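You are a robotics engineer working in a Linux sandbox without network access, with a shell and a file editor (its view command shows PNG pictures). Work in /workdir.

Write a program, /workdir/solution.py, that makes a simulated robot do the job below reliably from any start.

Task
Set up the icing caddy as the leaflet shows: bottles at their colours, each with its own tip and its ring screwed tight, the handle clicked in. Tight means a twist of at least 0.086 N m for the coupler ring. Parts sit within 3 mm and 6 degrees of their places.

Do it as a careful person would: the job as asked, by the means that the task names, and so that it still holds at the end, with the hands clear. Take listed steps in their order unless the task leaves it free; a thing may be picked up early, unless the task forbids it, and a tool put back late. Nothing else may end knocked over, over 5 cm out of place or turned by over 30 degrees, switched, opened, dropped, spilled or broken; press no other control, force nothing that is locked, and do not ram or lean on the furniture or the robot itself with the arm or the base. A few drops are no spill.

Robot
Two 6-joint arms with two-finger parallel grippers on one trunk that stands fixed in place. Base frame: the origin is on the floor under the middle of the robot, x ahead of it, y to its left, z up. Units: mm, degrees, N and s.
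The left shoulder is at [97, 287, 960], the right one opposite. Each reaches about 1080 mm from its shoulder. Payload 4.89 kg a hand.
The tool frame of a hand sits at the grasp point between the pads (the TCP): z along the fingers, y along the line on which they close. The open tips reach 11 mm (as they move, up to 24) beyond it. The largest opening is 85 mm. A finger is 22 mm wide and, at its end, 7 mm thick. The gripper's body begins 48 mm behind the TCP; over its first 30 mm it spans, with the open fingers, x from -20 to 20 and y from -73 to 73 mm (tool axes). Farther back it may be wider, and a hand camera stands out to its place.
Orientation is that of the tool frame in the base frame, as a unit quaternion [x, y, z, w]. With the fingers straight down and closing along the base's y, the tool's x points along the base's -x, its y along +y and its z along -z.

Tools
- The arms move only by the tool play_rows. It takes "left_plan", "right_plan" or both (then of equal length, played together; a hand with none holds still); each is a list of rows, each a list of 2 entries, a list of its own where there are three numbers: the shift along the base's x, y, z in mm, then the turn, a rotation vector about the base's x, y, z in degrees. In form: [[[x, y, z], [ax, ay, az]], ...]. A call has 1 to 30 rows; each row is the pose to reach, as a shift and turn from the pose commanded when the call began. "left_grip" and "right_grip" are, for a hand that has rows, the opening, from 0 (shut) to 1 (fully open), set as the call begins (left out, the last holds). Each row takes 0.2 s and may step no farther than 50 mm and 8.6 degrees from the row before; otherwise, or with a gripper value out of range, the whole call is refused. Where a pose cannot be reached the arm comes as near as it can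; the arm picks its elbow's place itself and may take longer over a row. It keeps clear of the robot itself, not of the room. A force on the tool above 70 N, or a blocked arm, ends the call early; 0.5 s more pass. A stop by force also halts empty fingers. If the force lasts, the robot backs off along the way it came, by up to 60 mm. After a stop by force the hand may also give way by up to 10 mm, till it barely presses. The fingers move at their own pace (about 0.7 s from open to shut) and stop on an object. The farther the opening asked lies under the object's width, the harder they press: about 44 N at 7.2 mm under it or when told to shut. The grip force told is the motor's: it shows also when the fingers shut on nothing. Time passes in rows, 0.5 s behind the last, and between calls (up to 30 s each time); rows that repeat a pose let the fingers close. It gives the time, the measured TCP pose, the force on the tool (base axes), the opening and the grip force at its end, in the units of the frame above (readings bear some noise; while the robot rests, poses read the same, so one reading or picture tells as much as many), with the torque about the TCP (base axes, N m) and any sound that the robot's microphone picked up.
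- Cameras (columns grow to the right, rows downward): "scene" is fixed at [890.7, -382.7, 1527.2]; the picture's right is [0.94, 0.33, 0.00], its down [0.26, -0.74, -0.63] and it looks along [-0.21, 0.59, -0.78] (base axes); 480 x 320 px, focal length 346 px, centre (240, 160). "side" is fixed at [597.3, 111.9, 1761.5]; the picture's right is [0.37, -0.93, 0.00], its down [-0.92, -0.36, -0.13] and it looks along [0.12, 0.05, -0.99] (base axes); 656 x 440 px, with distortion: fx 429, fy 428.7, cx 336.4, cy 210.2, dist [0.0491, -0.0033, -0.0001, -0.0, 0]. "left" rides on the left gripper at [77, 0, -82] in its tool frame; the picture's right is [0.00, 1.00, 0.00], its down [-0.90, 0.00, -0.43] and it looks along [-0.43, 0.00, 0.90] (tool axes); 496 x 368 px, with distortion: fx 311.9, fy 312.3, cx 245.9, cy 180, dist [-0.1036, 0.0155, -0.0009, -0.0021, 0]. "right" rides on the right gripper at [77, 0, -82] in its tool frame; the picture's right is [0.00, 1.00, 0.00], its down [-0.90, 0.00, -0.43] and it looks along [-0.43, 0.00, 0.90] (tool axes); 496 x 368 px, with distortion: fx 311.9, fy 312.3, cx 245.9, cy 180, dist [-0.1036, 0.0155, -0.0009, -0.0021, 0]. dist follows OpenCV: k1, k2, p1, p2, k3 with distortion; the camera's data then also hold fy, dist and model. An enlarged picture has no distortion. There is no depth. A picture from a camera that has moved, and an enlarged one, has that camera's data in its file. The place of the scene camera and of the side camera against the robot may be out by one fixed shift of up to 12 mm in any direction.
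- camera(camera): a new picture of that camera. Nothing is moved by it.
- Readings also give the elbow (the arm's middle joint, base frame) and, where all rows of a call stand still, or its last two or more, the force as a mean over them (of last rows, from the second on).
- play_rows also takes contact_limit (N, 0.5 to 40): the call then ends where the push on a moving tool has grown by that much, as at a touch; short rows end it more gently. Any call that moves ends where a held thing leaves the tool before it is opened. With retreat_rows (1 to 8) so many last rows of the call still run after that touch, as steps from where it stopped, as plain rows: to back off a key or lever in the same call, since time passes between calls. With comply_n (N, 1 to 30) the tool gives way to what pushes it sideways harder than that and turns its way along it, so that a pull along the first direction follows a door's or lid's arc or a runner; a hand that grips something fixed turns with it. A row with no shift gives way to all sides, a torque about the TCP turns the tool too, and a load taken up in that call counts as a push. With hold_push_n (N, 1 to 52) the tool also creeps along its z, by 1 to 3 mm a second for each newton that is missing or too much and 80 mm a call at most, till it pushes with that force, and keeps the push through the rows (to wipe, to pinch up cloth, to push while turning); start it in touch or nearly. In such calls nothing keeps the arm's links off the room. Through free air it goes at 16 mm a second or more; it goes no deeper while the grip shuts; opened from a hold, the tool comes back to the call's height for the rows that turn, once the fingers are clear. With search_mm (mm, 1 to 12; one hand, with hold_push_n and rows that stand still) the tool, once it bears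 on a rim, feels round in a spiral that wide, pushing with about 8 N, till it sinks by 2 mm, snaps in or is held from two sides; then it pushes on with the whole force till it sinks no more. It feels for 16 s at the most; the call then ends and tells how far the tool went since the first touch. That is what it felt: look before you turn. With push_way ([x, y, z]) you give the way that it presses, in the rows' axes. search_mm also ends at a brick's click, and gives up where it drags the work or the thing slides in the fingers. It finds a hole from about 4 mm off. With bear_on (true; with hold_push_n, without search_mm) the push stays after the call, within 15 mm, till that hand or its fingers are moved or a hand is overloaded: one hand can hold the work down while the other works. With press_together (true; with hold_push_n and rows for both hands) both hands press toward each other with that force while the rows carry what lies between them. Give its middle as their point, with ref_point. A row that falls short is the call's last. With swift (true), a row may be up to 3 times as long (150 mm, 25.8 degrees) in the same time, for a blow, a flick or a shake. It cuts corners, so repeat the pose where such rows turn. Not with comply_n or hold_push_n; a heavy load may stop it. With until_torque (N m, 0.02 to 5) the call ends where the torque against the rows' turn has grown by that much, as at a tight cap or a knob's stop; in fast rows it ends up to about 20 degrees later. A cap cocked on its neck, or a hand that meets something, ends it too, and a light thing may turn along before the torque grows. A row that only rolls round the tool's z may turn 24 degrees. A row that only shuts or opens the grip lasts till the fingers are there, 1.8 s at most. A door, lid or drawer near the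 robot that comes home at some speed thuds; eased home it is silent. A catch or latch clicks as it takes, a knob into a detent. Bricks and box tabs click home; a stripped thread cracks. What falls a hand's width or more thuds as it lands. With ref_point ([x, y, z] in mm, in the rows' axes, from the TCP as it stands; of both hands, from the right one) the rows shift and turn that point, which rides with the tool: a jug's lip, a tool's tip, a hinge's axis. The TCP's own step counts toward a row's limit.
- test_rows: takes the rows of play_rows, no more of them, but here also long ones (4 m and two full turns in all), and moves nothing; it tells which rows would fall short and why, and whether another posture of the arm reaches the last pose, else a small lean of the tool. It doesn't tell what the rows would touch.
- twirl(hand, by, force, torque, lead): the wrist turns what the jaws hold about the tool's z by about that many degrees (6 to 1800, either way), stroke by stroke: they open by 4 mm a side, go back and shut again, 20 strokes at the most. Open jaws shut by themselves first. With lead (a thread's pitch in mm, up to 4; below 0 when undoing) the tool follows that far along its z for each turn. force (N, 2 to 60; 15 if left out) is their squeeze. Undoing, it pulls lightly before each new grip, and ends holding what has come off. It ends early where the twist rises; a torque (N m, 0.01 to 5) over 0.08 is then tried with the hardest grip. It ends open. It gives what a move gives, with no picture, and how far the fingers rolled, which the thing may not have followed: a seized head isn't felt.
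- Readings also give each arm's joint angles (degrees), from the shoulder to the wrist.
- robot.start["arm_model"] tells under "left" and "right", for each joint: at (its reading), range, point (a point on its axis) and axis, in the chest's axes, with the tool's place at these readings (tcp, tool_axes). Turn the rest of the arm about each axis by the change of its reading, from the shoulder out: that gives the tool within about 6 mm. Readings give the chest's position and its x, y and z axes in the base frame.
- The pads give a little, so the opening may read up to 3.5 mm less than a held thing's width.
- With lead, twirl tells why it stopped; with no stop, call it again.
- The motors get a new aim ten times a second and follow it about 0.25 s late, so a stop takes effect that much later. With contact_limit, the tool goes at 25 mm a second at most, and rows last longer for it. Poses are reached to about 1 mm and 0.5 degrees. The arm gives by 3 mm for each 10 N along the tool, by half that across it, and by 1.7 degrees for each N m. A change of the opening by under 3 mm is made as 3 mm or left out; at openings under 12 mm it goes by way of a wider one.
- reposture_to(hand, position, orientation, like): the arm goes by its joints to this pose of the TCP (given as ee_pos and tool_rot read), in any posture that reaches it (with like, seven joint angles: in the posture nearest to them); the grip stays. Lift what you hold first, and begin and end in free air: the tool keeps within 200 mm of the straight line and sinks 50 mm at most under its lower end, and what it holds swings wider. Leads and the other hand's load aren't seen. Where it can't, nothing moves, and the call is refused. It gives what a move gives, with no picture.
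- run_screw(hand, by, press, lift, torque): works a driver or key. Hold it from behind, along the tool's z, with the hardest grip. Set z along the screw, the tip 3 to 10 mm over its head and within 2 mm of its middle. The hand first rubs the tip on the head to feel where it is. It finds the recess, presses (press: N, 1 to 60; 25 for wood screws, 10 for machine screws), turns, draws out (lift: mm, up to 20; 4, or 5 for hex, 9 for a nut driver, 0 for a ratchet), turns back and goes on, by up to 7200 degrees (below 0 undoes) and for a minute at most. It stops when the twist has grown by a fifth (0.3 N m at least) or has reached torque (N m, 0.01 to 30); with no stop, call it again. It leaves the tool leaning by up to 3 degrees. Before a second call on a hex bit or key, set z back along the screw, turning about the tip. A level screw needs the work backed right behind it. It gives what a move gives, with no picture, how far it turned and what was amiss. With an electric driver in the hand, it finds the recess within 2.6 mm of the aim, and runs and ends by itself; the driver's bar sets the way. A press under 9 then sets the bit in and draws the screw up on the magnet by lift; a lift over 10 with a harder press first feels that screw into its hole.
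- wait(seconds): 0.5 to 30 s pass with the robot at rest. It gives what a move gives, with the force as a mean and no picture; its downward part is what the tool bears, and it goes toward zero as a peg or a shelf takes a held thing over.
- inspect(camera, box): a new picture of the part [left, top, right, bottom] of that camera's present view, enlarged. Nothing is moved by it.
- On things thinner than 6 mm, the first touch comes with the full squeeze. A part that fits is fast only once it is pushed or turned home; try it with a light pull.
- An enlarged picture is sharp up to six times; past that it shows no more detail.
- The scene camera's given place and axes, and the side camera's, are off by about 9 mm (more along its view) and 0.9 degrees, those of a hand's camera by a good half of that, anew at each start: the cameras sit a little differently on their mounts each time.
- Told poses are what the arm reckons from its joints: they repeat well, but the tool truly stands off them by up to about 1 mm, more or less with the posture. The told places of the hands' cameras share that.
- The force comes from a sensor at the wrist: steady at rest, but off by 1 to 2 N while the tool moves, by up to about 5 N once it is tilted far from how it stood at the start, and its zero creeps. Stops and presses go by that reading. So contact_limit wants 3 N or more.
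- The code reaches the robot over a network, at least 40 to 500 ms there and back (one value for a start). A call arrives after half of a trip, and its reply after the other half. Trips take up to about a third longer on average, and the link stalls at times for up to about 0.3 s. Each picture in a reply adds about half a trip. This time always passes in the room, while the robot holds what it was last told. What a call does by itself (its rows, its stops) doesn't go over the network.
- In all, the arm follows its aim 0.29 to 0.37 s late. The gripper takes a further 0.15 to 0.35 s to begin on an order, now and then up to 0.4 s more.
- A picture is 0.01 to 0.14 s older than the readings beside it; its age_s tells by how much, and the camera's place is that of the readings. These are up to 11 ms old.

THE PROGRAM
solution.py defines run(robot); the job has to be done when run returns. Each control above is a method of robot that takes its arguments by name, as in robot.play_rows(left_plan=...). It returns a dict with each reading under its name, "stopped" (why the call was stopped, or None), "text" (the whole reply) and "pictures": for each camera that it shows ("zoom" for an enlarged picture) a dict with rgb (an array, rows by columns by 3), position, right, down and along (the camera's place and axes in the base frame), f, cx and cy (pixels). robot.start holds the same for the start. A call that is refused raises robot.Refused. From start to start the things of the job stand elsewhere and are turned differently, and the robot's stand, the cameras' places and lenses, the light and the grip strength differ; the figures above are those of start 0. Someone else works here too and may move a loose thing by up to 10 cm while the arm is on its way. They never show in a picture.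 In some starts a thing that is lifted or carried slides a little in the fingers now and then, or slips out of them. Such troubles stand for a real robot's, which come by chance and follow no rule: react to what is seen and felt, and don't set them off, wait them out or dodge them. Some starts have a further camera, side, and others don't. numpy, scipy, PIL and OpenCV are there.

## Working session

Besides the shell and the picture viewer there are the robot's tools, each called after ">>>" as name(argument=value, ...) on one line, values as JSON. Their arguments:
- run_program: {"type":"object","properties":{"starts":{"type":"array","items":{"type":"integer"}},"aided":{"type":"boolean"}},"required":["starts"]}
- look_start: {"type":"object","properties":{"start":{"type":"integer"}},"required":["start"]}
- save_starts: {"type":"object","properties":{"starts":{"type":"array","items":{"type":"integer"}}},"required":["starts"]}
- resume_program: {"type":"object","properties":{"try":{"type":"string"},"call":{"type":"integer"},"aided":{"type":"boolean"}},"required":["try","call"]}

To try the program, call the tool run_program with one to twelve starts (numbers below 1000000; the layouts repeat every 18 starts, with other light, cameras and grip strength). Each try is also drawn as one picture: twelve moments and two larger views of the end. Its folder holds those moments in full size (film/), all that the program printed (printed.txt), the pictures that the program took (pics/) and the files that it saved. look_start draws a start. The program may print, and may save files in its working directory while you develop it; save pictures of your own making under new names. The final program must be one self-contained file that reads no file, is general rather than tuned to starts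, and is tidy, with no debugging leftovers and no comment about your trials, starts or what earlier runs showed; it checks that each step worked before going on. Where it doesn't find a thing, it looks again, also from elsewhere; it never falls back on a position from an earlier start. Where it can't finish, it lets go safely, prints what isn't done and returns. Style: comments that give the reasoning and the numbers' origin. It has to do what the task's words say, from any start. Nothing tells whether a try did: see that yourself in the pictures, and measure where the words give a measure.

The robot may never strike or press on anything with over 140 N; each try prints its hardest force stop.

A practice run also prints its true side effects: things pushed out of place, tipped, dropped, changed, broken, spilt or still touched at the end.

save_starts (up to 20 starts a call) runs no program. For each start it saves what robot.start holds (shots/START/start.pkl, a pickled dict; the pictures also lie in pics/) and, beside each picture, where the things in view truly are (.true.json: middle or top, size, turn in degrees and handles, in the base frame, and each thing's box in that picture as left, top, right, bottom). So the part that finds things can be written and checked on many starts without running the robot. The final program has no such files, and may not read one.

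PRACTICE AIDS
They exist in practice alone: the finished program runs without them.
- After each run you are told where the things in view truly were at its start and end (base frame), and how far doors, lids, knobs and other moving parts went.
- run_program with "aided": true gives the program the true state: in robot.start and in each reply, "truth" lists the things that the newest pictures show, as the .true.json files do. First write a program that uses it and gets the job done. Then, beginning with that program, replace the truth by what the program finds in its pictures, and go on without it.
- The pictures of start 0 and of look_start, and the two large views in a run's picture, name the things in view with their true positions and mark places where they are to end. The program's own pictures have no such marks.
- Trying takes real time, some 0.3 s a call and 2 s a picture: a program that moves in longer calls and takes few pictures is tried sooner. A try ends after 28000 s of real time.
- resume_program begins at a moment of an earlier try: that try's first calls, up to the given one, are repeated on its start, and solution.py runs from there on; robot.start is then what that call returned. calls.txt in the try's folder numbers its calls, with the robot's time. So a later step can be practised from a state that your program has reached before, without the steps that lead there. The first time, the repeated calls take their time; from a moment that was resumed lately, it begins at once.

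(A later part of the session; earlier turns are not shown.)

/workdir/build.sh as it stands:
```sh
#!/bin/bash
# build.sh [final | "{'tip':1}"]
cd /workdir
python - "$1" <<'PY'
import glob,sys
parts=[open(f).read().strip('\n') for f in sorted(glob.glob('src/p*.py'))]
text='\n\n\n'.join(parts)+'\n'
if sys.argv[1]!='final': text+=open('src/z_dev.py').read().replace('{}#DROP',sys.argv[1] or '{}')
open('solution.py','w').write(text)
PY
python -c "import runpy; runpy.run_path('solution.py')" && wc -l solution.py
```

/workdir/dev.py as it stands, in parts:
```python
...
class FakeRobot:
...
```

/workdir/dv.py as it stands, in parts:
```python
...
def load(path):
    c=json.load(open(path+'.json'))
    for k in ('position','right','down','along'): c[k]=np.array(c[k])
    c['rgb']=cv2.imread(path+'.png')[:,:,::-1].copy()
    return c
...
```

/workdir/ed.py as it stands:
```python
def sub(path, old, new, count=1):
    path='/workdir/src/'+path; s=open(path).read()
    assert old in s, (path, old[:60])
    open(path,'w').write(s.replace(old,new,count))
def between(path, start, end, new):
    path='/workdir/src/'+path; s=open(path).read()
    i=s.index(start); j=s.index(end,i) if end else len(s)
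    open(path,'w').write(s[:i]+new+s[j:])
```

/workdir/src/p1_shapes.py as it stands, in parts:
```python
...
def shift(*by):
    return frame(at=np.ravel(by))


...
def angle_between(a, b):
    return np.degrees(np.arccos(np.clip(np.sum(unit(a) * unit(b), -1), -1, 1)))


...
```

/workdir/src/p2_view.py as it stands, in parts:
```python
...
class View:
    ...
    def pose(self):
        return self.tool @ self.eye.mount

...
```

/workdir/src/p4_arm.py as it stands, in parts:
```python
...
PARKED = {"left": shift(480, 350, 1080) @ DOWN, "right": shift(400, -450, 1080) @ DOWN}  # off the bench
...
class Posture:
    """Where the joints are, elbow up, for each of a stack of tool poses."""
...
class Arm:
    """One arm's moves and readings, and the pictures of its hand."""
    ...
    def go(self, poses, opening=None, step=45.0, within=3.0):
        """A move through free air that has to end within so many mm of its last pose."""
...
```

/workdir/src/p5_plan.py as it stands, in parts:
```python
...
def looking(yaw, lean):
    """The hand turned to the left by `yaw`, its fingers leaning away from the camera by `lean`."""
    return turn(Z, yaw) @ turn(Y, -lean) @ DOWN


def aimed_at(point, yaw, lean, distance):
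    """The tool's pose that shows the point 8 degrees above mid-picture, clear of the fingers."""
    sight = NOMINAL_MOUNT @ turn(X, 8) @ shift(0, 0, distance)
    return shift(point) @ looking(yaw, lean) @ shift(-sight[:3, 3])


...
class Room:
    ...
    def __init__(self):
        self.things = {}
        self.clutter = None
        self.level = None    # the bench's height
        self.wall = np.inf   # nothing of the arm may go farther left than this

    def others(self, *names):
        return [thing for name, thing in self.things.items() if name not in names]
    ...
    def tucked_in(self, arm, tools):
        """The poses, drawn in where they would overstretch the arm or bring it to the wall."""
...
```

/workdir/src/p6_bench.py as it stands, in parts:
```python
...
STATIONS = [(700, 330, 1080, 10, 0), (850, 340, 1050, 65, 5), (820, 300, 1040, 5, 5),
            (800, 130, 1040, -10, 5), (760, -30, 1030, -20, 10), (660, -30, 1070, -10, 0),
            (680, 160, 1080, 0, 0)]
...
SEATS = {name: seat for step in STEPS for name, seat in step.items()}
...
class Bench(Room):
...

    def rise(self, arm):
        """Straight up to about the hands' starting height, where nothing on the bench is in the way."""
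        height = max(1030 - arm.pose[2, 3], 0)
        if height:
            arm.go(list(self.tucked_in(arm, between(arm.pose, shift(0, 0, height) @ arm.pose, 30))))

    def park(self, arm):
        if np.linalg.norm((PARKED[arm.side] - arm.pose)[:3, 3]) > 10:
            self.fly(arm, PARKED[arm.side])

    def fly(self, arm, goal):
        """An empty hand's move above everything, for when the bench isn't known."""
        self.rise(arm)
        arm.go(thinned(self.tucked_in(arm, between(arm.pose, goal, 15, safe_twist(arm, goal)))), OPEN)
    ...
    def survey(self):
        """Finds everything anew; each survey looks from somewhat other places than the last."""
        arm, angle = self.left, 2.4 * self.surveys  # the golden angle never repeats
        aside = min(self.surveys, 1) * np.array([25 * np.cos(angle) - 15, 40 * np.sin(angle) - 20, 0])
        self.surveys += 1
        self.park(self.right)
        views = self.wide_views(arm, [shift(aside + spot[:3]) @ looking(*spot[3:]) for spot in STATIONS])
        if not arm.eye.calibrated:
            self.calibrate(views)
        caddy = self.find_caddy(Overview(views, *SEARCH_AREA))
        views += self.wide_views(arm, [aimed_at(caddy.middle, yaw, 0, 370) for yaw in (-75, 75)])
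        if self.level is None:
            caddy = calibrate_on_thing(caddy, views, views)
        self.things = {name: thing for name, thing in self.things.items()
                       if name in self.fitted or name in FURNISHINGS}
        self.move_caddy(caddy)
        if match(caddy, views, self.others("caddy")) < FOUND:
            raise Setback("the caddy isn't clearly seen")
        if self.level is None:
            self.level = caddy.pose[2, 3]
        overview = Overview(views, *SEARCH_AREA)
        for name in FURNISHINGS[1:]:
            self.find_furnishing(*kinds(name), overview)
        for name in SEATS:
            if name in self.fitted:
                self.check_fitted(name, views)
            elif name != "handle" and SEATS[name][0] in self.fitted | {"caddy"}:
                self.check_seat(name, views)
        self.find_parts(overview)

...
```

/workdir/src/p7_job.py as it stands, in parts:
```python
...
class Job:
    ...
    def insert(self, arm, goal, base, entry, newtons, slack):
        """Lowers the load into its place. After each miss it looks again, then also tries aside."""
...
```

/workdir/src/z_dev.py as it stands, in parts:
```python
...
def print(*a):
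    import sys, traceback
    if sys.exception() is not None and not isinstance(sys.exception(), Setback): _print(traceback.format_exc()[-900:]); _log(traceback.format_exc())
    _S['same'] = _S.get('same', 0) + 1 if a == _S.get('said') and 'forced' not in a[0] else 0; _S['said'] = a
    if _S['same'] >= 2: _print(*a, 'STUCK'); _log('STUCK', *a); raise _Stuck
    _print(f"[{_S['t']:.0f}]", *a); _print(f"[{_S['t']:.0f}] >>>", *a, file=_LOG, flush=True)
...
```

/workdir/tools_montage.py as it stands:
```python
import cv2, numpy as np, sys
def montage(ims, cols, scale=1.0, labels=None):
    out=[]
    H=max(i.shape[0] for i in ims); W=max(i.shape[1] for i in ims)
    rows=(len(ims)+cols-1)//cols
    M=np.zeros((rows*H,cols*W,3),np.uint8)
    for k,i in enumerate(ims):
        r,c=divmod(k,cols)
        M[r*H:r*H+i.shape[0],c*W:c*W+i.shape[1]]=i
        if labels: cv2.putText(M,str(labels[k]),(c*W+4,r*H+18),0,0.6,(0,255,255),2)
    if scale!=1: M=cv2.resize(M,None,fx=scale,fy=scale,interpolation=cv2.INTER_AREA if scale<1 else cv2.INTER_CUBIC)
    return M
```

```bash
cd /workdir && python - <<'EOF'
from dev import *
import os
np.set_printoptions(precision=0,suppress=True,linewidth=220)
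for s in sorted(map(int,os.listdir('shots'))):
    st=pickle.load(open(f'shots/{s}/start.pkl','rb'))
    class R: start=st
    a=Arm(R,'left'); P=Posture(a,a.pose[None]); P2=Posture(a,(shift(0,0,max(1030-a.pose[2,3],0))@a.pose)[None])
    print(s,s%18,'L',np.array(st['left_ee_pos']),'elbow',np.array(st['left_elbow']),'model',P.balls[0,-1],'ymax',(P.balls[0,:,1].max()+55).round(),'wrist',P.balls[0,4],'R',np.array(st['right_ee_pos']),st['left_joint angles'][0])
EOF
```

```text
0 0 L [ 498.  403. 1016.] elbow [  10.  399. 1382.] model [   7.  405. 1381.] ymax 572.0 wrist [ 363.  517. 1258.] R [ 547. -125. 1061.] -15.6
1 1 L [ 442.  345. 1078.] elbow [ -62.  394. 1366.] model [ -63.  401. 1366.] ymax 528.0 wrist [ 320.  473. 1320.] R [552. -96. 995.] -9.0
2 2 L [ 476.  434. 1029.] elbow [ -16.  384. 1377.] model [ -18.  391. 1377.] ymax 590.0 wrist [ 331.  535. 1271.] R [ 561.   -1. 1036.] -20.6
3 3 L [ 444.  343. 1020.] elbow [ -47.  397. 1371.] model [ -48.  404. 1371.] ymax 527.0 wrist [ 323.  472. 1262.] R [ 556.  -70. 1090.] -8.6
4 4 L [ 558.  462. 1036.] elbow [  67.  415. 1385.] model [  64.  421. 1385.] ymax 619.0 wrist [ 414.  564. 1278.] R [ 559.  -38. 1080.] -20.3
5 5 L [ 436.  456. 1093.] elbow [ -61.  353. 1362.] model [ -64.  359. 1362.] ymax 597.0 wrist [ 282.  542. 1335.] R [ 560.  -32. 1013.] -26.2
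6 6 L [ 391.  402. 1099.] elbow [-114.  347. 1341.] model [-117.  353. 1341.] ymax 558.0 wrist [ 246.  503. 1341.] R [ 560.   -4. 1095.] -20.7
7 7 L [ 480.  359. 1088.] elbow [ -25.  398. 1376.] model [ -26.  405. 1376.] ymax 540.0 wrist [ 355.  485. 1330.] R [ 560.  -34. 1068.] -10.1
8 8 L [ 484.  375. 1072.] elbow [ -19.  396. 1377.] model [ -21.  402. 1377.] ymax 552.0 wrist [ 355.  497. 1314.] R [ 559.  -32. 1084.] -12.3
9 9 L [531. 331. 998.] elbow [  57.  413. 1385.] model [  56.  419. 1385.] ymax 521.0 wrist [ 417.  466. 1240.] R [ 555.  -78. 1077.] -5.5
10 10 L [ 494.  424. 1011.] elbow [   7.  395. 1381.] model [   5.  402. 1381.] ymax 586.0 wrist [ 353.  531. 1253.] R [ 560.  -27. 1016.] -18.5
11 11 L [ 562.  342. 1048.] elbow [  70.  414. 1385.] model [  69.  421. 1385.] ymax 530.0 wrist [ 446.  475. 1289.] R [ 554.  -83. 1068.] -6.4
12 12 L [ 418.  373. 1063.] elbow [ -87.  375. 1357.] model [ -88.  382. 1356.] ymax 545.0 wrist [ 285.  490. 1305.] R [ 620. -138.  998.] -14.3
13 13 L [ 467.  309. 1094.] elbow [ -29.  408. 1375.] model [ -30.  415. 1375.] ymax 504.0 wrist [ 359.  449. 1336.] R [ 599. -120. 1012.] -3.3
14 14 L [ 512.  403. 1060.] elbow [  12.  400. 1382.] model [  10.  407. 1382.] ymax 573.0 wrist [ 378.  518. 1302.] R [ 555.  -78. 1081.] -15.1
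15 15 L [ 483.  390. 1005.] elbow [  -2.  397. 1380.] model [  -4.  403. 1380.] ymax 562.0 wrist [ 350.  507. 1247.] R [ 561.   14. 1030.] -14.4
16 16 L [ 621.  450. 1056.] elbow [ 122.  431. 1380.] model [ 120.  438. 1380.] ymax 616.0 wrist [ 483.  561. 1298.] R [ 559.  -41. 1036.] -16.9
17 17 L [ 440.  501. 1093.] elbow [ -43.  347. 1366.] model [ -47.  353. 1366.] ymax 626.0 wrist [ 278.  571. 1335.] R [ 560.  -21. 1048.] -32.2
199 1 L [ 537.  435. 1015.] elbow [  51.  410. 1385.] model [  48.  416. 1385.] ymax 597.0 wrist [ 397.  542. 1257.] R [558. -51. 993.] -18.1
203 5 L [ 575.  522. 1020.] elbow [  94.  429. 1384.] model [  91.  435. 1384.] ymax 665.0 wrist [ 421.  610. 1262.] R [ 558.  -52. 1096.] -26.0
209 11 L [618. 462. 999.] elbow [ 135.  437. 1378.] model [ 133.  444. 1378.] ymax 624.0 wrist [ 478.  569. 1241.] R [ 602. -169. 1031.] -18.1
227 11 L [ 613.  437. 1025.] elbow [ 121.  430. 1381.] model [ 119.  437. 1381.] ymax 605.0 wrist [ 477.  550. 1267.] R [ 547. -124. 1091.] -15.8
245 11 L [ 515.  331. 1093.] elbow [  15.  408. 1383.] model [  14.  415. 1383.] ymax 521.0 wrist [ 400.  466. 1335.] R [ 552.  -98. 1054.] -5.7
263 11 L [ 425.  366. 1074.] elbow [ -79.  381. 1360.] model [ -81.  388. 1360.] ymax 541.0 wrist [ 296.  486. 1316.] R [ 540. -148. 1089.] -12.8
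281 11 L [ 515.  440. 1012.] elbow [  30.  402. 1384.] model [  27.  408. 1384.] ymax 599.0 wrist [ 371.  544. 1254.] R [ 557.  -59. 1097.] -19.6
299 11 L [ 596.  418. 1053.] elbow [  98.  422. 1383.] model [  96.  429. 1383.] ymax 589.0 wrist [ 463.  534. 1295.] R [ 554.  -90. 1046.] -14.2
```

```bash
cd /workdir && for f in runs/*/log.txt; do grep -m1 -H -E "leant|hardest press" $f | cut -c1-260; done; cat runs/02[2-6]*/log.txt | grep -o "\[['\"].*" | sed -E 's/[0-9.]+/N/g' | sort | uniq -c | sort -rn | head -20 | cut -c1-220
python - <<'EOF'
from dev import *
np.set_printoptions(precision=0,suppress=True,linewidth=220)
a=Arm(FakeRobot(0),'left')
print([round(Posture(a,(shift(s[:3])@looking(*s[3:]))[None]).balls[0,:,1].max()+55) for s in STATIONS], Posture(a,PARKED['left'][None]).balls[0,:,1].max()+55)
out=[]
for s in range(18,36):
    D,T=pickle.load(open(f'data/{s}.pkl','rb')); c=T['icing caddy']['centre']; r=T['handle rest']['centre']
    out.append((round(c[0]),round(c[1]),round(r[1]-c[1])))
print(out)
EOF
```

```text
runs/026_start209/log.txt:[5]     l [ 616.2  459.8 1024.2] F [-0.8  0.7  0.5] Tz 0.0 w 85.2 g 0.0 | stopped in row 4 (left hand): the arm was blocked (forearm on something outside); the commanded pose is now th ['the left forearm leant on something, up to 80 N
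    401 ['hardest press of base, trunk or arm so far: N N']
     26 ['heard: snap']
     17 ['heard: thud']
      2 ['the left forearm leant on something, up to N N', 'hardest press of base, trunk or arm so far: N N']
      2 ['heard: thud, thud']
      2 ["left hand out of reach, approached as far as the arm can: row N (row N: the arm would meet the robot's body; short by N mm and N degrees)"]
      1 ['heard: snap', 'hardest press of base, trunk or arm so far: N N']
[524, 517, 498, 420, 359, 365, 442] 533.8118083242452
[(836, 200, 287), (836, 200, 247), (886, 300, 279), (936, 200, 273), (836, 250, 281), (836, 300, 284), (836, 250, 282), (886, 200, 279), (836, 200, 286), (836, 200, 271), (836, 250, 298), (836, 200, 267), (836, 200, 290), (836, 200, 278), (836, 200, 288), (836, 300, 268), (886, 250, 279), (836, 300, 270)]
```

```bash
cd /workdir && python - <<'EOF'
from dev import *
np.set_printoptions(precision=0,suppress=True,linewidth=220)
a=Arm(FakeRobot(0),'left')
for run in sorted(glob.glob('runs/02[356]*')):
    d=pickle.load(open(run+'/dev.pkl','rb')); V=[v for v in d['views'] if v['side']=='left']
    c=[v['things']['caddy'][:3,3] for v in V if 'caddy' in v['things']][0]
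    B=Posture(a,np.array([v['tool'] for v in V])).balls
    k=np.unravel_index(B[...,1].argmax(),B.shape[:2])
    print(run[5:],'ymax-caddy',round(B[k][1]+55-c[1]),'ball',k[1],'x-caddy',round(B[k][0]-c[0]),'z',round(B[k][2]),'t',round(V[k[0]]['t']))
EOF
```

```text
023_start72 ymax-caddy 367 ball 4 x-caddy -245 z 1098 t 236
023_start74 ymax-caddy 352 ball 4 x-caddy -91 z 1181 t 1265
023_start75 ymax-caddy 344 ball 4 x-caddy -160 z 1097 t 1410
023_start76 ymax-caddy 371 ball 4 x-caddy -77 z 1191 t 970
023_start85 ymax-caddy 350 ball 4 x-caddy -27 z 1181 t 2432
023_start89 ymax-caddy 349 ball 4 x-caddy -68 z 1186 t 1137
025_start199 ymax-caddy 329 ball 4 x-caddy -282 z 1321 t 428
025_start203 ymax-caddy 365 ball 4 x-caddy -61 z 1188 t 1207
025_start204 ymax-caddy 364 ball 4 x-caddy -99 z 1185 t 1039
025_start205 ymax-caddy 370 ball 4 x-caddy -88 z 1189 t 1264
025_start206 ymax-caddy 374 ball 4 x-caddy -96 z 1136 t 1065
025_start207 ymax-caddy 346 ball 4 x-caddy -215 z 1106 t 182
026_start208 ymax-caddy 379 ball 4 x-caddy -91 z 1187 t 994
026_start209 ymax-caddy 337 ball 4 x-caddy -109 z 1114 t 1001
026_start210 ymax-caddy 379 ball 4 x-caddy -83 z 1188 t 1076
026_start212 ymax-caddy 375 ball 4 x-caddy -58 z 1187 t 984
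026_start213 ymax-caddy 346 ball 4 x-caddy -122 z 1186 t 1055
026_start214 ymax-caddy 368 ball 4 x-caddy -161 z 1130 t 1078
```

```bash
cd /workdir && python - <<'EOF'
from dev import *
np.set_printoptions(precision=0,suppress=True,linewidth=220)
a=Arm(FakeRobot(0),'left')
for c in [(836,200),(836,300),(886,300),(936,200),(836,350)]:
    T=np.array([aimed_at(np.r_[c,760],yaw,0,370) for yaw in (-75,75)])
    print(c,T[:,:3,3],Posture(a,T).balls[...,1].max(1)+55)
EOF
```

```text
(836, 200) [[ 827.  233. 1031.]
 [ 827.  167. 1031.]] [455. 429.]
(836, 300) [[ 827.  333. 1031.]
 [ 827.  267. 1031.]] [528. 470.]
(886, 300) [[ 877.  333. 1031.]
 [ 877.  267. 1031.]] [528. 470.]
(936, 200) [[ 927.  233. 1031.]
 [ 927.  167. 1031.]] [451. 422.]
(836, 350) [[ 827.  383. 1031.]
 [ 827.  317. 1031.]] [570. 514.]
```

```bash
cd /workdir && grep -H "robot's body" runs/02[2-6]*/log.txt | cut -c1-200; cat > /tmp/e4.py <<'EOF'
import sys; sys.path.insert(0,'/workdir')
from ed import sub, between
sub('p5_plan.py','''        self.level = None    # the bench's height
        self.wall = np.inf   # nothing of the arm may go farther left than this
''','''        self.level = None  # the bench's height
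        # A shelf stands on the left, so nothing of the arm may go farther that way than this.
        self.wall = 540.0  # till the bench is known: as far as the parked arm reaches
''')
between('p6_bench.py','    def rise(','    def park(','''    def rise(self, arm):
        """Straight up to about the hands' starting height, where nothing on the bench is in the way.

        A wrist that is between the shelf's boards has to come out sideways first.
        """
        (clear,) = self.tucked_in(arm, [arm.pose])
        if clear[1, 3] < arm.pose[1, 3] - 3:
            arm.go([clear], step=20)
        height = max(1030 - arm.pose[2, 3], 0)
        if height:
            arm.go(list(self.tucked_in(arm, between(arm.pose, shift(0, 0, height) @ arm.pose, 30))))

''')
sub('p6_bench.py','''            elif name != "handle" and SEATS[name][0] in self.fitted | {"caddy"}:
''','''            elif self.clutter and name != "handle" and SEATS[name][0] in self.fitted | {"caddy"}:
''')
EOF
python /tmp/e4.py; ./build.sh
```

```text
runs/022_start66/log.txt:[873]     l [647.8  64.  853.8] F [ 2.3  0.7 -1.5] Tz 0.1 w 31.7 g 0.2 |  ["left hand out of reach, approached as far as the arm can: row 18 (row 18: the arm would meet the ro
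runs/024_start80/log.txt:[957]     l [747.8  -8.4 853.4] F [-0.6 -0.3  1.4] Tz -0.02 w 31.7 g 0.0 |  ["left hand out of reach, approached as far as the arm can: row 18 (row 18: the arm would meet the 
2165 solution.py
```

>>> save_starts(starts=[306,307,309,314,315,317,318,319,320,324,325,327,332,333,335,336,337,338,342,343])

```text
shots/306: start.pkl, pics/000_scene.true.json, pics/000_right.true.json, pics/000_left.true.json, pics/000_side.true.json
shots/307: start.pkl, pics/000_scene.true.json, pics/000_right.true.json, pics/000_left.true.json, pics/000_side.true.json
shots/309: start.pkl, pics/000_scene.true.json, pics/000_right.true.json, pics/000_left.true.json, pics/000_side.true.json
shots/314: start.pkl, pics/000_scene.true.json, pics/000_right.true.json, pics/000_left.true.json, pics/000_side.true.json
shots/315: start.pkl, pics/000_scene.true.json, pics/000_right.true.json, pics/000_left.true.json, pics/000_side.true.json
shots/317: start.pkl, pics/000_scene.true.json, pics/000_right.true.json, pics/000_left.true.json, pics/000_side.true.json
shots/318: start.pkl, pics/000_scene.true.json, pics/000_right.true.json, pics/000_left.true.json, pics/000_side.true.json
shots/319: start.pkl, pics/000_scene.true.json, pics/000_right.true.json, pics/000_left.true.json, pics/000_side.true.json
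shots/320: start.pkl, pics/000_scene.true.json, pics/000_right.true.json, pics/000_left.true.json, pics/000_side.true.json
shots/324: start.pkl, pics/000_scene.true.json, pics/000_right.true.json, pics/000_left.true.json, pics/000_side.true.json
shots/325: start.pkl, pics/000_scene.true.json, pics/000_right.true.json, pics/000_left.true.json, pics/000_side.true.json
shots/327: start.pkl, pics/000_scene.true.json, pics/000_right.true.json, pics/000_left.true.json, pics/000_side.true.json
shots/332: start.pkl, pics/000_scene.true.json, pics/000_right.true.json, pics/000_left.true.json, pics/000_side.true.json
shots/333: start.pkl, pics/000_scene.true.json, pics/000_right.true.json, pics/000_left.true.json, pics/000_side.true.json
shots/335: start.pkl, pics/000_scene.true.json, pics/000_right.true.json, pics/000_left.true.json, pics/000_side.true.json
shots/336: start.pkl, pics/000_scene.true.json, pics/000_right.true.json, pics/000_left.true.json, pics/000_side.true.json
shots/337: start.pkl, pics/000_scene.true.json, pics/000_right.true.json, pics/000_left.true.json, pics/000_side.true.json
shots/338: start.pkl, pics/000_scene.true.json, pics/000_right.true.json, pics/000_left.true.json, pics/000_side.true.json
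shots/342: start.pkl, pics/000_scene.true.json, pics/000_right.true.json, pics/000_left.true.json, pics/000_side.true.json
shots/343: start.pkl, pics/000_scene.true.json, pics/000_right.true.json, pics/000_left.true.json, pics/000_side.true.json
```

```bash
cd /workdir && python - <<'EOF'
from dev import *
import os
np.set_printoptions(precision=0,suppress=True,linewidth=220)
R_=[]
for s in sorted(map(int,os.listdir('shots'))):
    st=pickle.load(open(f'shots/{s}/start.pkl','rb'))
    class R: start=st
    a=Arm(R,'left'); P=Posture(a,a.pose[None]); R_.append(st['right_ee_pos'])
    y=(P.balls[0,:,1].max()+55).round()
    if s>300 and y>580: print(s,s%18,'L',np.array(st['left_ee_pos']),'ymax',y,'wrist',P.balls[0,4],'R',np.array(st['right_ee_pos']), 'tilt', angle_between(a.pose[:3,2],-Z).round())
print(np.min(R_,0),np.max(R_,0))
EOF
sed -n '/\[86[0-9]\]/,/\[88[0-9]\]/p' runs/022_start66/log.txt | cut -c1-330 | head -8
```

```text
319 13 L [ 662.  431. 1030.] ymax 603.0 wrist [ 530.  548. 1272.] R [ 554.  -89. 1080.] tilt 0.0
[ 540. -169.  993.] [ 639.   14. 1097.]
[867]   close gold tip [658.2  71.6 747.9] tilt 99 edges 0.58 colour 0.84
[867]       caddy:0.51 leaflet:0.70/0.31/0.27 rest:0.67/0.51/0.32 rack:0.68/0.36 <blue bottle 0.58> <pink bottle 0.56> <green bottle 0.55> <black tip 0.63> <silver tip 0.51> pink ring:0.56/0.55/0.54 green ring:0.55/0.54/0.10 blue ring:0.54/0.10 pink ring:0.56/0.04/0.02 pink ring:0.50/0.03/0.02 pink ring:0.21/0.19/0.18 green ring
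[867] survey 4 level 739.5 wall 586 mount [ 5.8 -7.7 -2.3] cpu 191
[867]       caddy [836. 200. 760.]; leaflet [1104.  284.  864.]; rest [809. 491. 756.]; rack [945.  80. 750.]; handle [808. 490. 819.]; pink ring [665. -35. 748.]; green ring [693. 176. 748.]; blue ring [ 711. -100.  748.]; gold tip [658.  72. 748.] tilt 99
[867] TAKE gold tip left cost 9.1 open 32 lean 59 yaw -138 -> lean 40 yaw -14 [836.1 200.2 833.7]
[873]     l [647.8  64.  853.8] F [ 2.3  0.7 -1.5] Tz 0.1 w 31.7 g 0.2 |  ["left hand out of reach, approached as far as the arm can: row 18 (row 18: the arm would meet the robot's body; short by 12.0 mm and 2.0 degrees)"]
[874]   refit gold tip d [-0.   0.1  0. ] turn [0.  0.  0.2] m 0.54 #86
[895]   in hand gold tip d [-0.  0. -0.] turn [ 0. -0.  0.] m 0.50->0.50 w 16.1 g 19.2 #87 TRUE d [-0.4  0.5 -0.6] tilt 1 (believed 0)
```

```bash
cd /workdir && ./build.sh "{'tip':0.6,'ring':0.3,'bottle':0.25}"
```

```text
2165 solution.py
```

>>> run_program(starts=[209,319,307,314,315,328], aided=true)

```text
start 209: the program ran to its end; ended at 6126 s after 1970 calls; force stops 0; side effects: none; picture: runs/029_start209/film.png
truly, at the start (base frame, mm): pink icing bottle middle [818.0, 386.0, 785.0], turned -115.0 degrees; silver icing tip middle [803.0, 31.0, 757.0], turned -57.0 degrees; green icing bottle middle [671.0, 237.0, 785.0], turned -162.0 degrees; gold icing tip middle [920.0, -5.0, 757.0], turned 27.0 degrees; blue icing bottle middle [930.0, 282.0, 785.0], turned -127.0 degrees; black icing tip middle [928.0, 80.0, 757.0], turned -179.0 degrees; coupler ring middle [717.0, 82.0, 748.0], turned 2.0 degrees; coupler ring middle [727.0, -61.0, 748.0], turned -97.0 degrees; coupler ring middle [758.0, -128.0, 748.0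], turned -110.0 degrees; caddy handle middle [901.0, 467.0, 819.0], turned -2.0 degrees; glass storage jar middle [419.0, 661.0, 1030.0], turned 9.0 degrees; tape spool middle [808.0, -372.0, 825.0], turned 155.0 degrees; empty core middle [808.0, -372.0, 824.0], turned 108.0 degrees; handle rest middle [901.0, 467.0, 757.0], turned -92.0 degrees; wide tape dispenser middle [776.0, -389.0, 797.0], turned -90.0 degrees; tape spool middle [808.0, -450.0, 825.0], turned 155.0 degrees
truly, at the end (base frame, mm): pink icing bottle middle [837.0, 265.0, 797.0], turned -180.0 degrees; silver icing tip middle [703.0, 6.0, 747.0], turned 125.0 degrees; green icing bottle middle [836.0, 200.0, 797.0], turned 91.0 degrees; gold icing tip middle [836.0, 200.0, 851.0], turned 92.0 degrees; blue icing bottle middle [836.0, 134.0, 797.0], turned 0.0 degrees; black icing tip middle [889.0, 217.0, 747.0], turned -167.0 degrees; coupler ring middle [717.0, 82.0, 748.0], turned 2.0 degrees; coupler ring middle [721.0, -72.0, 748.0], turned -97.0 degrees; coupler ring middle [758.0, -128.0, 748.0], turned -110.0 degrees; caddy handle middle [901.0, 467.0, 819.0], turned -2.0 degrees; handle rest middle [901.0, 467.0, 757.0], turned -92.0 degrees; icing caddy middle [836.0, 200.0, 760.0], turned -90.0 degrees; leaflet middle [1094.0, 174.0, 873.0], turned -94.0 degrees
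[162] Setback: forced drop.
[311] Setback: forced drop.
[754] Setback: the left arm was stopped: stopped in row 5 (left hand): the held thing left the tool; the commanded pose is now the measured one.
[912] Setback: forced drop.
[1527] Setback: forced drop.
[2963] Setback: no hand can get at the black tip.
[3295] Setback: no hand can get at the black tip.
[3499] Setback: no hand can get at the silver tip.
[3872] Setback: no hand can get at the black tip.
[4206] Setback: no hand can get at the silver tip.
[4550] Setback: no hand can get at the black tip.
[4916] Setback: no hand can get at the black tip.
[5095] Setback: no hand can get at the silver tip.
[5430] Setback: no hand can get at the black tip.
[5772] Setback: no hand can get at the black tip.
Setback: no hand can get at the black tip. STUCK

start 319: the program ran to its end; ended at 1074 s after 392 calls; force stops 0; side effects: ib tip0 is still touched; picture: runs/029_start319/film.png
truly, at the start (base frame, mm): pink icing bottle middle [881.0, 376.0, 785.0], turned -118.0 degrees; silver icing tip middle [744.0, -32.0, 747.0], turned 102.0 degrees; green icing bottle middle [744.0, 343.0, 785.0], turned 118.0 degrees; gold icing tip middle [913.0, -75.0, 757.0], turned -100.0 degrees; blue icing bottle middle [922.0, 216.0, 785.0], turned -23.0 degrees; black icing tip middle [770.0, 39.0, 767.0], turned 66.0 degrees; coupler ring middle [705.0, 192.0, 748.0], turned 178.0 degrees; coupler ring middle [691.0, 18.0, 748.0], turned 64.0 degrees; coupler ring middle [673.0, -65.0, 748.0], turned 3.0 degrees; caddy handle middle [842.0, 478.0, 819.0], turned 5.0 degrees; handle rest middle [842.0, 478.0, 757.0], turned -85.0 degrees; icing caddy middle [836.0, 200.0, 760.0], turned -90.0 degrees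; nozzle stand middle [797.0, -26.0, 751.0], turned -85.0 degrees
truly, at the end (base frame, mm): pink icing bottle middle [835.0, 266.0, 797.0], turned 0.0 degrees; silver icing tip middle [741.0, -31.0, 747.0], turned 111.0 degrees; green icing bottle middle [836.0, 200.0, 797.0], turned 0.0 degrees; gold icing tip middle [951.0, -28.0, 748.0], turned 114.0 degrees; blue icing bottle middle [835.0, 135.0, 797.0], turned 0.0 degrees; black icing tip middle [835.0, 135.0, 851.0], turned 50.0 degrees; coupler ring middle [705.0, 192.0, 748.0], turned 178.0 degrees; coupler ring middle [691.0, 18.0, 748.0], turned 64.0 degrees; coupler ring middle [673.0, -65.0, 748.0], turned 3.0 degrees; caddy handle middle [842.0, 478.0, 819.0], turned 5.0 degrees; nozzle stand middle [797.0, -26.0, 751.0], turned -85.0 degrees; icing caddy middle [836.0, 200.0, 760.0], turned -90.0 degrees; tape spool middle [808.0, -372.0, 825.0], turned 155.0 degrees; empty core middle [808.0, -372.0, 824.0], turned 108.0 degrees; leaflet middle [1069.0, 164.0, 873.0], turned -89.0 degrees; wide tape dispenser middle [776.0, -389.0, 797.0], turned -90.0 degrees
[194] Setback: forced drop.
[435] Setback: forced drop.
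[592] Setback: forced drop.
[747] Setback: the fingers didn't close on the silver tip.
[915] Setback: the fingers didn't close on the silver tip.
Setback: the fingers didn't close on the silver tip. STUCK

start 307: the program ran to its end; ended at 1808 s after 611 calls; force stops 0; side effects: none; picture: runs/029_start307/film.png
truly, at the start (base frame, mm): pink icing bottle middle [846.0, 372.0, 785.0], turned 104.0 degrees; silver icing tip middle [973.0, 75.0, 757.0], turned 96.0 degrees; green icing bottle middle [747.0, 357.0, 785.0], turned -132.0 degrees; gold icing tip middle [1017.0, -40.0, 757.0], turned -146.0 degrees; blue icing bottle middle [946.0, 310.0, 785.0], turned 79.0 degrees; black icing tip middle [925.0, 161.0, 757.0], turned -38.0 degrees; coupler ring middle [785.0, 7.0, 748.0], turned -118.0 degrees; coupler ring middle [704.0, 29.0, 748.0], turned -10.0 degrees; coupler ring middle [667.0, -81.0, 748.0], turned -114.0 degrees; caddy handle middle [824.0, 447.0, 819.0], turned 2.0 degrees; glass storage jar middle [419.0, 661.0, 1030.0], turned 9.0 degrees; tape spool middle [808.0, -372.0, 825.0], turned 155.0 degrees; empty core middle [808.0, -372.0, 824.0], turned 108.0 degrees; handle rest middle [824.0, 447.0, 757.0], turned -88.0 degrees
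truly, at the end (base frame, mm): pink icing bottle middle [836.0, 266.0, 797.0], turned 0.0 degrees; silver icing tip middle [665.0, 207.0, 747.0], turned 101.0 degrees; green icing bottle middle [836.0, 200.0, 797.0], turned -180.0 degrees; gold icing tip middle [1109.0, -55.0, 748.0], turned -72.0 degrees; blue icing bottle middle [837.0, 134.0, 797.0], turned 90.0 degrees; black icing tip middle [837.0, 134.0, 851.0], turned 76.0 degrees; coupler ring middle [785.0, 7.0, 748.0], turned -118.0 degrees; coupler ring middle [704.0, 29.0, 748.0], turned -10.0 degrees; coupler ring middle [667.0, -81.0, 748.0], turned -114.0 degrees; caddy handle middle [824.0, 447.0, 819.0], turned 2.0 degrees; nozzle stand middle [856.0, -25.0, 751.0], turned -90.0 degrees; icing caddy middle [836.0, 200.0, 760.0], turned -90.0 degrees; leaflet middle [1119.0, 244.0, 873.0], turned -91.0 degrees; handle rest middle [824.0, 447.0, 757.0], turned -88.0 degrees; tape spool middle [807.0, -371.0, 825.0], turned 0.0 degrees; empty core middle [807.0, -371.0, 824.0], turned 0.0 degrees
[277] Setback: forced drop.
[443] Setback: forced drop.
[613] Setback: forced drop.
[1125] Setback: no hand can get at the gold tip.
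[1450] Setback: no hand can get at the gold tip.
Setback: no hand can get at the gold tip. STUCK

start 314: the program ran to its end; ended at 1800 s after 611 calls; force stops 0; side effects: none; picture: runs/029_start314/film.png
truly, at the start (base frame, mm): pink icing bottle middle [777.0, 380.0, 785.0], turned -67.0 degrees; silver icing tip middle [912.0, 55.0, 757.0], turned 97.0 degrees; green icing bottle middle [732.0, 160.0, 785.0], turned 104.0 degrees; gold icing tip middle [831.0, -134.0, 757.0], turned 42.0 degrees; blue icing bottle middle [923.0, 372.0, 785.0], turned 17.0 degrees; black icing tip middle [800.0, 23.0, 757.0], turned 3.0 degrees; coupler ring middle [657.0, 179.0, 748.0], turned 43.0 degrees; coupler ring middle [668.0, -29.0, 748.0], turned 118.0 degrees; coupler ring middle [726.0, -108.0, 748.0], turned -174.0 degrees; caddy handle middle [912.0, 486.0, 819.0], turned 2.0 degrees; glass storage jar middle [419.0, 661.0, 1030.0], turned 9.0 degrees; lid middle [419.0, 661.0, 1115.0], turned 9.0 degrees; golden syrup bottle middle [278.0, 633.0, 1031.0], turned -1.0 degrees; nozzle stand middle [856.0, -25.0, 751.0], turned -90.0 degrees; tape spool middle [808.0, -372.0, 825.0], turned 155.0 degrees; empty core middle [808.0, -372.0, 824.0], turned 108.0 degrees
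truly, at the end (base frame, mm): pink icing bottle middle [837.0, 266.0, 797.0], turned -90.0 degrees; silver icing tip middle [1034.0, -108.0, 747.0], turned -37.0 degrees; green icing bottle middle [836.0, 199.0, 797.0], turned 0.0 degrees; gold icing tip middle [836.0, 199.0, 851.0], turned -158.0 degrees; blue icing bottle middle [836.0, 134.0, 797.0], turned 0.0 degrees; black icing tip middle [836.0, 134.0, 851.0], turned -151.0 degrees; coupler ring middle [657.0, 179.0, 748.0], turned 43.0 degrees; coupler ring middle [668.0, -29.0, 748.0], turned 118.0 degrees; coupler ring middle [726.0, -108.0, 748.0], turned -174.0 degrees; caddy handle middle [912.0, 486.0, 819.0], turned 2.0 degrees; nozzle stand middle [855.0, -25.0, 751.0], turned -91.0 degrees; leaflet middle [1098.0, 204.0, 873.0], turned -94.0 degrees; icing caddy middle [836.0, 200.0, 760.0], turned -90.0 degrees; tape spool middle [808.0, -372.0, 825.0], turned 155.0 degrees; empty core middle [808.0, -372.0, 824.0], turned 108.0 degrees
[269] Setback: forced drop.
[535] Setback: forced drop.
[703] Setback: forced drop.
[878] Setback: forced drop.
[1132] Setback: the fingers didn't close on the silver tip.
[1570] Setback: no hand can get at the silver tip.
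[1683] Setback: no hand can get at the silver tip.
Setback: no hand can get at the silver tip. STUCK

start 315: the program ran to its end; ended at 2335 s after 1010 calls; force stops 0; side effects: none; picture: runs/029_start315/film.png
truly, at the start (base frame, mm): pink icing bottle middle [730.0, 385.0, 785.0], turned -78.0 degrees; silver icing tip middle [729.0, 119.0, 757.0], turned 16.0 degrees; green icing bottle middle [676.0, 283.0, 785.0], turned 66.0 degrees; gold icing tip middle [908.0, -99.0, 767.0], turned -23.0 degrees; blue icing bottle middle [869.0, 398.0, 785.0], turned -105.0 degrees; black icing tip middle [901.0, 23.0, 767.0], turned -83.0 degrees; coupler ring middle [690.0, -2.0, 748.0], turned 9.0 degrees; coupler ring middle [832.0, -73.0, 748.0], turned -76.0 degrees; coupler ring middle [720.0, -92.0, 748.0], turned 10.0 degrees; caddy handle middle [798.0, 471.0, 819.0], turned -1.0 degrees; glass storage jar middle [419.0, 661.0, 1030.0], turned 9.0 degrees; golden syrup bottle middle [278.0, 633.0, 1031.0], turned -1.0 degrees; handle rest middle [798.0, 471.0, 757.0], turned -91.0 degrees; icing caddy middle [836.0, 200.0, 760.0], turned -90.0 degrees; nozzle stand middle [907.0, -27.0, 751.0], turned -83.0 degrees
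truly, at the end (base frame, mm): pink icing bottle middle [835.0, 266.0, 797.0], turned -179.0 degrees; silver icing tip middle [835.0, 266.0, 851.0], turned 30.0 degrees; green icing bottle middle [835.0, 200.0, 797.0], turned 0.0 degrees; gold icing tip middle [835.0, 199.0, 851.0], turned -54.0 degrees; blue icing bottle middle [836.0, 134.0, 797.0], turned 1.0 degrees; black icing tip middle [836.0, 134.0, 851.0], turned 59.0 degrees; coupler ring middle [836.0, 134.0, 830.0], turned 48.0 degrees; coupler ring middle [835.0, 200.0, 830.0], turned 37.0 degrees; coupler ring middle [835.0, 266.0, 830.0], turned -28.0 degrees; caddy handle middle [836.0, 200.0, 836.0], turned -90.0 degrees; glass storage jar middle [419.0, 661.0, 1030.0], turned 9.0 degrees; golden syrup bottle middle [278.0, 633.0, 1031.0], turned -1.0 degrees
[149] Setback: forced drop.
[588] Setback: forced drop.
[771] Setback: forced drop.
[954] Setback: the left arm was stopped: stopped in row 23 (left hand): the held thing left the tool; the commanded pose is now the measured one.
[1249] Setback: forced drop.
[1358] Setback: forced drop.
[1667] The ring on the blue bottle is tight, at 0.22 N m.
[1984] The ring on the pink bottle is tight, at 0.17 N m.
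[2014] Setback: forced drop.
[2271] The ring on the green bottle is tight, at 0.16 N m.
[2335] The caddy is set up.

start 328: the program ran to its end; ended at 3877 s after 1320 calls; force stops 0; side effects: ib ring2 on the floor; picture: runs/029_start328/film.png
truly, at the start (base frame, mm): pink icing bottle middle [859.0, 442.0, 785.0], turned -115.0 degrees; silver icing tip middle [844.0, 25.0, 767.0], turned -93.0 degrees; green icing bottle middle [678.0, 342.0, 785.0], turned 125.0 degrees; gold icing tip middle [928.0, 12.0, 757.0], turned 25.0 degrees; blue icing bottle middle [1030.0, 441.0, 785.0], turned 154.0 degrees; black icing tip middle [908.0, 180.0, 757.0], turned 11.0 degrees; coupler ring middle [686.0, 122.0, 748.0], turned -82.0 degrees; coupler ring middle [742.0, 33.0, 748.0], turned 21.0 degrees; coupler ring middle [666.0, -23.0, 748.0], turned 56.0 degrees; caddy handle middle [809.0, 531.0, 819.0], turned 5.0 degrees; glass storage jar middle [419.0, 711.0, 1030.0], turned 9.0 degrees; golden syrup bottle middle [278.0, 683.0, 1031.0], turned -1.0 degrees; nozzle stand middle [844.0, 25.0, 751.0], turned -93.0 degrees; tape spool middle [808.0, -322.0, 825.0], turned 155.0 degrees; empty core middle [808.0, -322.0, 824.0], turned 108.0 degrees
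truly, at the end (base frame, mm): pink icing bottle middle [836.0, 316.0, 797.0], turned -89.0 degrees; silver icing tip middle [836.0, 316.0, 851.0], turned -16.0 degrees; green icing bottle middle [836.0, 250.0, 797.0], turned 0.0 degrees; gold icing tip middle [836.0, 250.0, 851.0], turned -36.0 degrees; blue icing bottle middle [835.0, 185.0, 797.0], turned 90.0 degrees; black icing tip middle [835.0, 184.0, 851.0], turned 60.0 degrees; coupler ring middle [836.0, 250.0, 830.0], turned -139.0 degrees; coupler ring middle [836.0, 316.0, 830.0], turned 73.0 degrees; coupler ring middle [-334.0, -547.0, 8.0], turned -110.0 degrees; caddy handle middle [809.0, 531.0, 819.0], turned 5.0 degrees; nozzle stand middle [844.0, 25.0, 751.0], turned -93.0 degrees; tape spool middle [808.0, -322.0, 825.0], turned 155.0 degrees; empty core middle [808.0, -322.0, 824.0], turned 108.0 degrees; icing caddy middle [836.0, 250.0, 760.0], turned -90.0 degrees; wide tape dispenser middle [776.0, -339.0, 797.0], turned -90.0 degrees; leaflet middle [1086.0, 147.0, 873.0], turned -87.0 degrees
[228] Setback: forced drop.
[430] Setback: the pink bottle isn't where it was.
[844] Setback: forced drop.
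[1060] Setback: forced drop.
[1790] Setback: forced drop.
[2122] The ring on the pink bottle is tight, at 0.18 N m.
[2153] Setback: forced drop.
[2281] Setback: no hand can get at the green ring.
[2564] Setback: the left arm was stopped: stopped in row 5 (left hand): the held thing left the tool; the commanded pose is now the measured one.
[3373] The ring on the green bottle is tight, at 0.19 N m.
[3373] Setback: the blue ring isn't in sight.
[3628] Setback: the blue ring isn't in sight.
Setback: the blue ring isn't in sight. STUCK
```

```bash
cd /workdir; grep -c -E "leant|hardest press" runs/029*/log.txt; sed -n '/^\[59[0-9]\] >>>/,$p' runs/029_start319/log.txt | grep -v -E "close (pink|green|blue) ring|caddy:0" | cut -c1-260 | head -40
```

```text
runs/029_start209/log.txt:0
runs/029_start307/log.txt:6
runs/029_start314/log.txt:0
runs/029_start315/log.txt:0
runs/029_start319/log.txt:0
runs/029_start328/log.txt:0
[592] >>> Setback: forced drop.
[696]   close gold tip [950.7 -27.2 747.9] tilt 99 edges 0.53 colour 0.82
[709]   close silver tip [743.6 -31.3 746.3] tilt 105 edges 0.51 colour 0.59
[709] survey 4 level 739.5 wall 573 mount [ 5.7 -0.9 -1.5] cpu 158
[709]       caddy [836. 200. 760.]; leaflet [1066.  164.  864.]; rest [842. 478. 756.]; rack [797. -26. 750.]; handle [842. 477. 819.]; pink ring [705. 192. 748.]; green ring [691.  18. 748.]; blue ring [673. -65. 748.]; gold tip [951. -27. 748.] tilt 99; silv
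[709] TAKE silver tip left cost 27.0 open 28 lean 24 yaw 9 -> lean 61 yaw -95 [678.   98.2 743.3]
[737]   refit silver tip d [1.7 5.3 0. ] turn [-0.   0.   4.2] m 0.29 #77
[747] >>> Setback: the fingers didn't close on the silver tip.
[862]   close gold tip [950.6 -27.5 747.9] tilt 99 edges 0.54 colour 0.85
[876]   close silver tip [741.4 -30.5 746.3] tilt 105 edges 0.55 colour 0.67
[876] survey 5 level 739.5 wall 573 mount [ 5.7 -0.9 -1.5] cpu 221
[876]       caddy [836. 200. 759.]; leaflet [1066.  164.  864.]; rest [842. 478. 756.]; rack [797. -27. 750.]; handle [842. 477. 819.]; pink ring [691.  18. 748.]; green ring [672. -65. 748.]; blue ring [705. 192. 748.]; gold tip [951. -27. 748.] tilt 99; silv
[876] TAKE silver tip left cost 27.0 open 28 lean 24 yaw 15 -> lean 61 yaw -95 [678.   98.2 743.3]
[905]   refit silver tip d [5.6 1.5 0. ] turn [ 0.   0.  -1.2] m 0.31 #91
[915] >>> Setback: the fingers didn't close on the silver tip.
[1020]   close gold tip [950.6 -27.6 747.9] tilt 99 edges 0.55 colour 0.79
[1033]   close silver tip [741.1 -31.6 746.3] tilt 105 edges 0.53 colour 0.61
[1033] survey 6 level 739.5 wall 573 mount [ 5.7 -0.9 -1.5] cpu 279
[1033]       caddy [836. 200. 759.]; leaflet [1066.  164.  864.]; rest [842. 477. 756.]; rack [797. -27. 750.]; handle [842. 477. 819.]; pink ring [705. 192. 748.]; green ring [691.  18. 748.]; blue ring [672. -65. 748.]; gold tip [951. -28. 748.] tilt 99; sil
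[1033] TAKE silver tip left cost 27.0 open 28 lean 24 yaw 12 -> lean 61 yaw -95 [678.   98.2 743.3]
[1061]   refit silver tip d [5.5 1.8 0. ] turn [-0.   0.  -0.4] m 0.33 #105
[1074] STUCK Setback: the fingers didn't close on the silver tip.
[1074] end cpu 300
```

```bash
cd /workdir && grep -n -E "leant|hardest press" runs/029_start307/log.txt | cut -c1-330; grep -n -B6 -m1 -E "leant|hardest press" runs/029_start307/log.txt | cut -c1-240; cat dm.py; python dm.py 029_start319 75 76 77 90 91 105
```

```text
81:[599]     r [1010.5  -54.4  769.6] F [-3.5 -3.2  0.9] Tz -0.14 w 32.3 g 0.0 |  ['the right forearm leant on something, up to 6 N']
82:[600]     r [1010.4  -54.   768.8] F [-4.  -3.4  0.8] Tz -0.17 w 32.3 g 0.1 |  ['the right forearm leant on something, up to 12 N']
83:[602]     r [1010.1  -53.9  768.5] F [-3.6 -3.   1.1] Tz -0.18 w 32.3 g 0.1 |  ['the right forearm leant on something, up to 12 N']
84:[603]     r [1009.2  -54.2  768.1] F [-3.6 -3.5  0.8] Tz -0.14 w 32.3 g 0.1 |  ['the right forearm leant on something, up to 14 N']
85:[604]     r [1009.8  -54.3  766.9] F [-3.7 -3.3  0.8] Tz -0.18 w 16.3 g 18.4 |  ['the right forearm leant on something, up to 14 N']
86:[607]     r [1008.7  -54.1  829.6] F [-3.7 -2.9  0.5] Tz -0.22 w 16.3 g 19.1 |  ['the right forearm leant on something, up to 12 N']
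75-[559]   close silver tip [989.  177.4 746.2] tilt 105 edges 0.40 colour 0.78
76-[559]       caddy:0.50 leaflet:0.69/0.35/0.26 rest:0.58/0.36/0.30 rack:0.64/0.25 <blue bottle 0.52> <pink bottle 0.51> <green bottle 0.51> <black tip 0.62> pink ring:0.60/0.58/0.57 green ring:0.58/0.57/0.09 blue ring:0.57/0.09 pink ring:
77-[559] survey 3 level 739.4 wall 542 mount [ 1.  -4.3 -2.2] cpu 114
78-[559]       caddy [836. 200. 759.]; leaflet [1114.  245.  864.]; rest [824. 447. 756.]; rack [856. -25. 750.]; handle [824. 447. 819.]; pink ring [704.  29. 748.]; green ring [786.   8. 748.]; blue ring [667. -81. 748.]; gold tip [1017. 
79-[586] TAKE gold tip right cost 31.6 open 32 lean 40 yaw 60 -> lean 40 yaw 15 [758.  -84.  739.4]
80-[592]   refit gold tip d [ 0.3 -0.9  0. ] turn [0. 0. 0.] m 0.50 #61
81:[599]     r [1010.5  -54.4  769.6] F [-3.5 -3.2  0.9] Tz -0.14 w 32.3 g 0.0 |  ['the right forearm leant on something, up to 6 N']
# dm.py RUN n1 n2 ... : montage of annotated dev pictures -> v/a.png
import sys,glob
from tools_montage import *
run=sorted(glob.glob(f'runs/{sys.argv[1]}*'))[-1]
ns=[]
for a in sys.argv[2:]:
    ns+= list(range(int(a.split('-')[0]),int(a.split('-')[-1])+1))
ims=[cv2.resize(cv2.imread(f'{run}/d{n:03d}.jpg'),(496,368)) for n in ns if glob.glob(f'{run}/d{n:03d}.jpg')]
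cv2.imwrite('v/a.png',montage(ims,3 if len(ims)>4 else 2))
```

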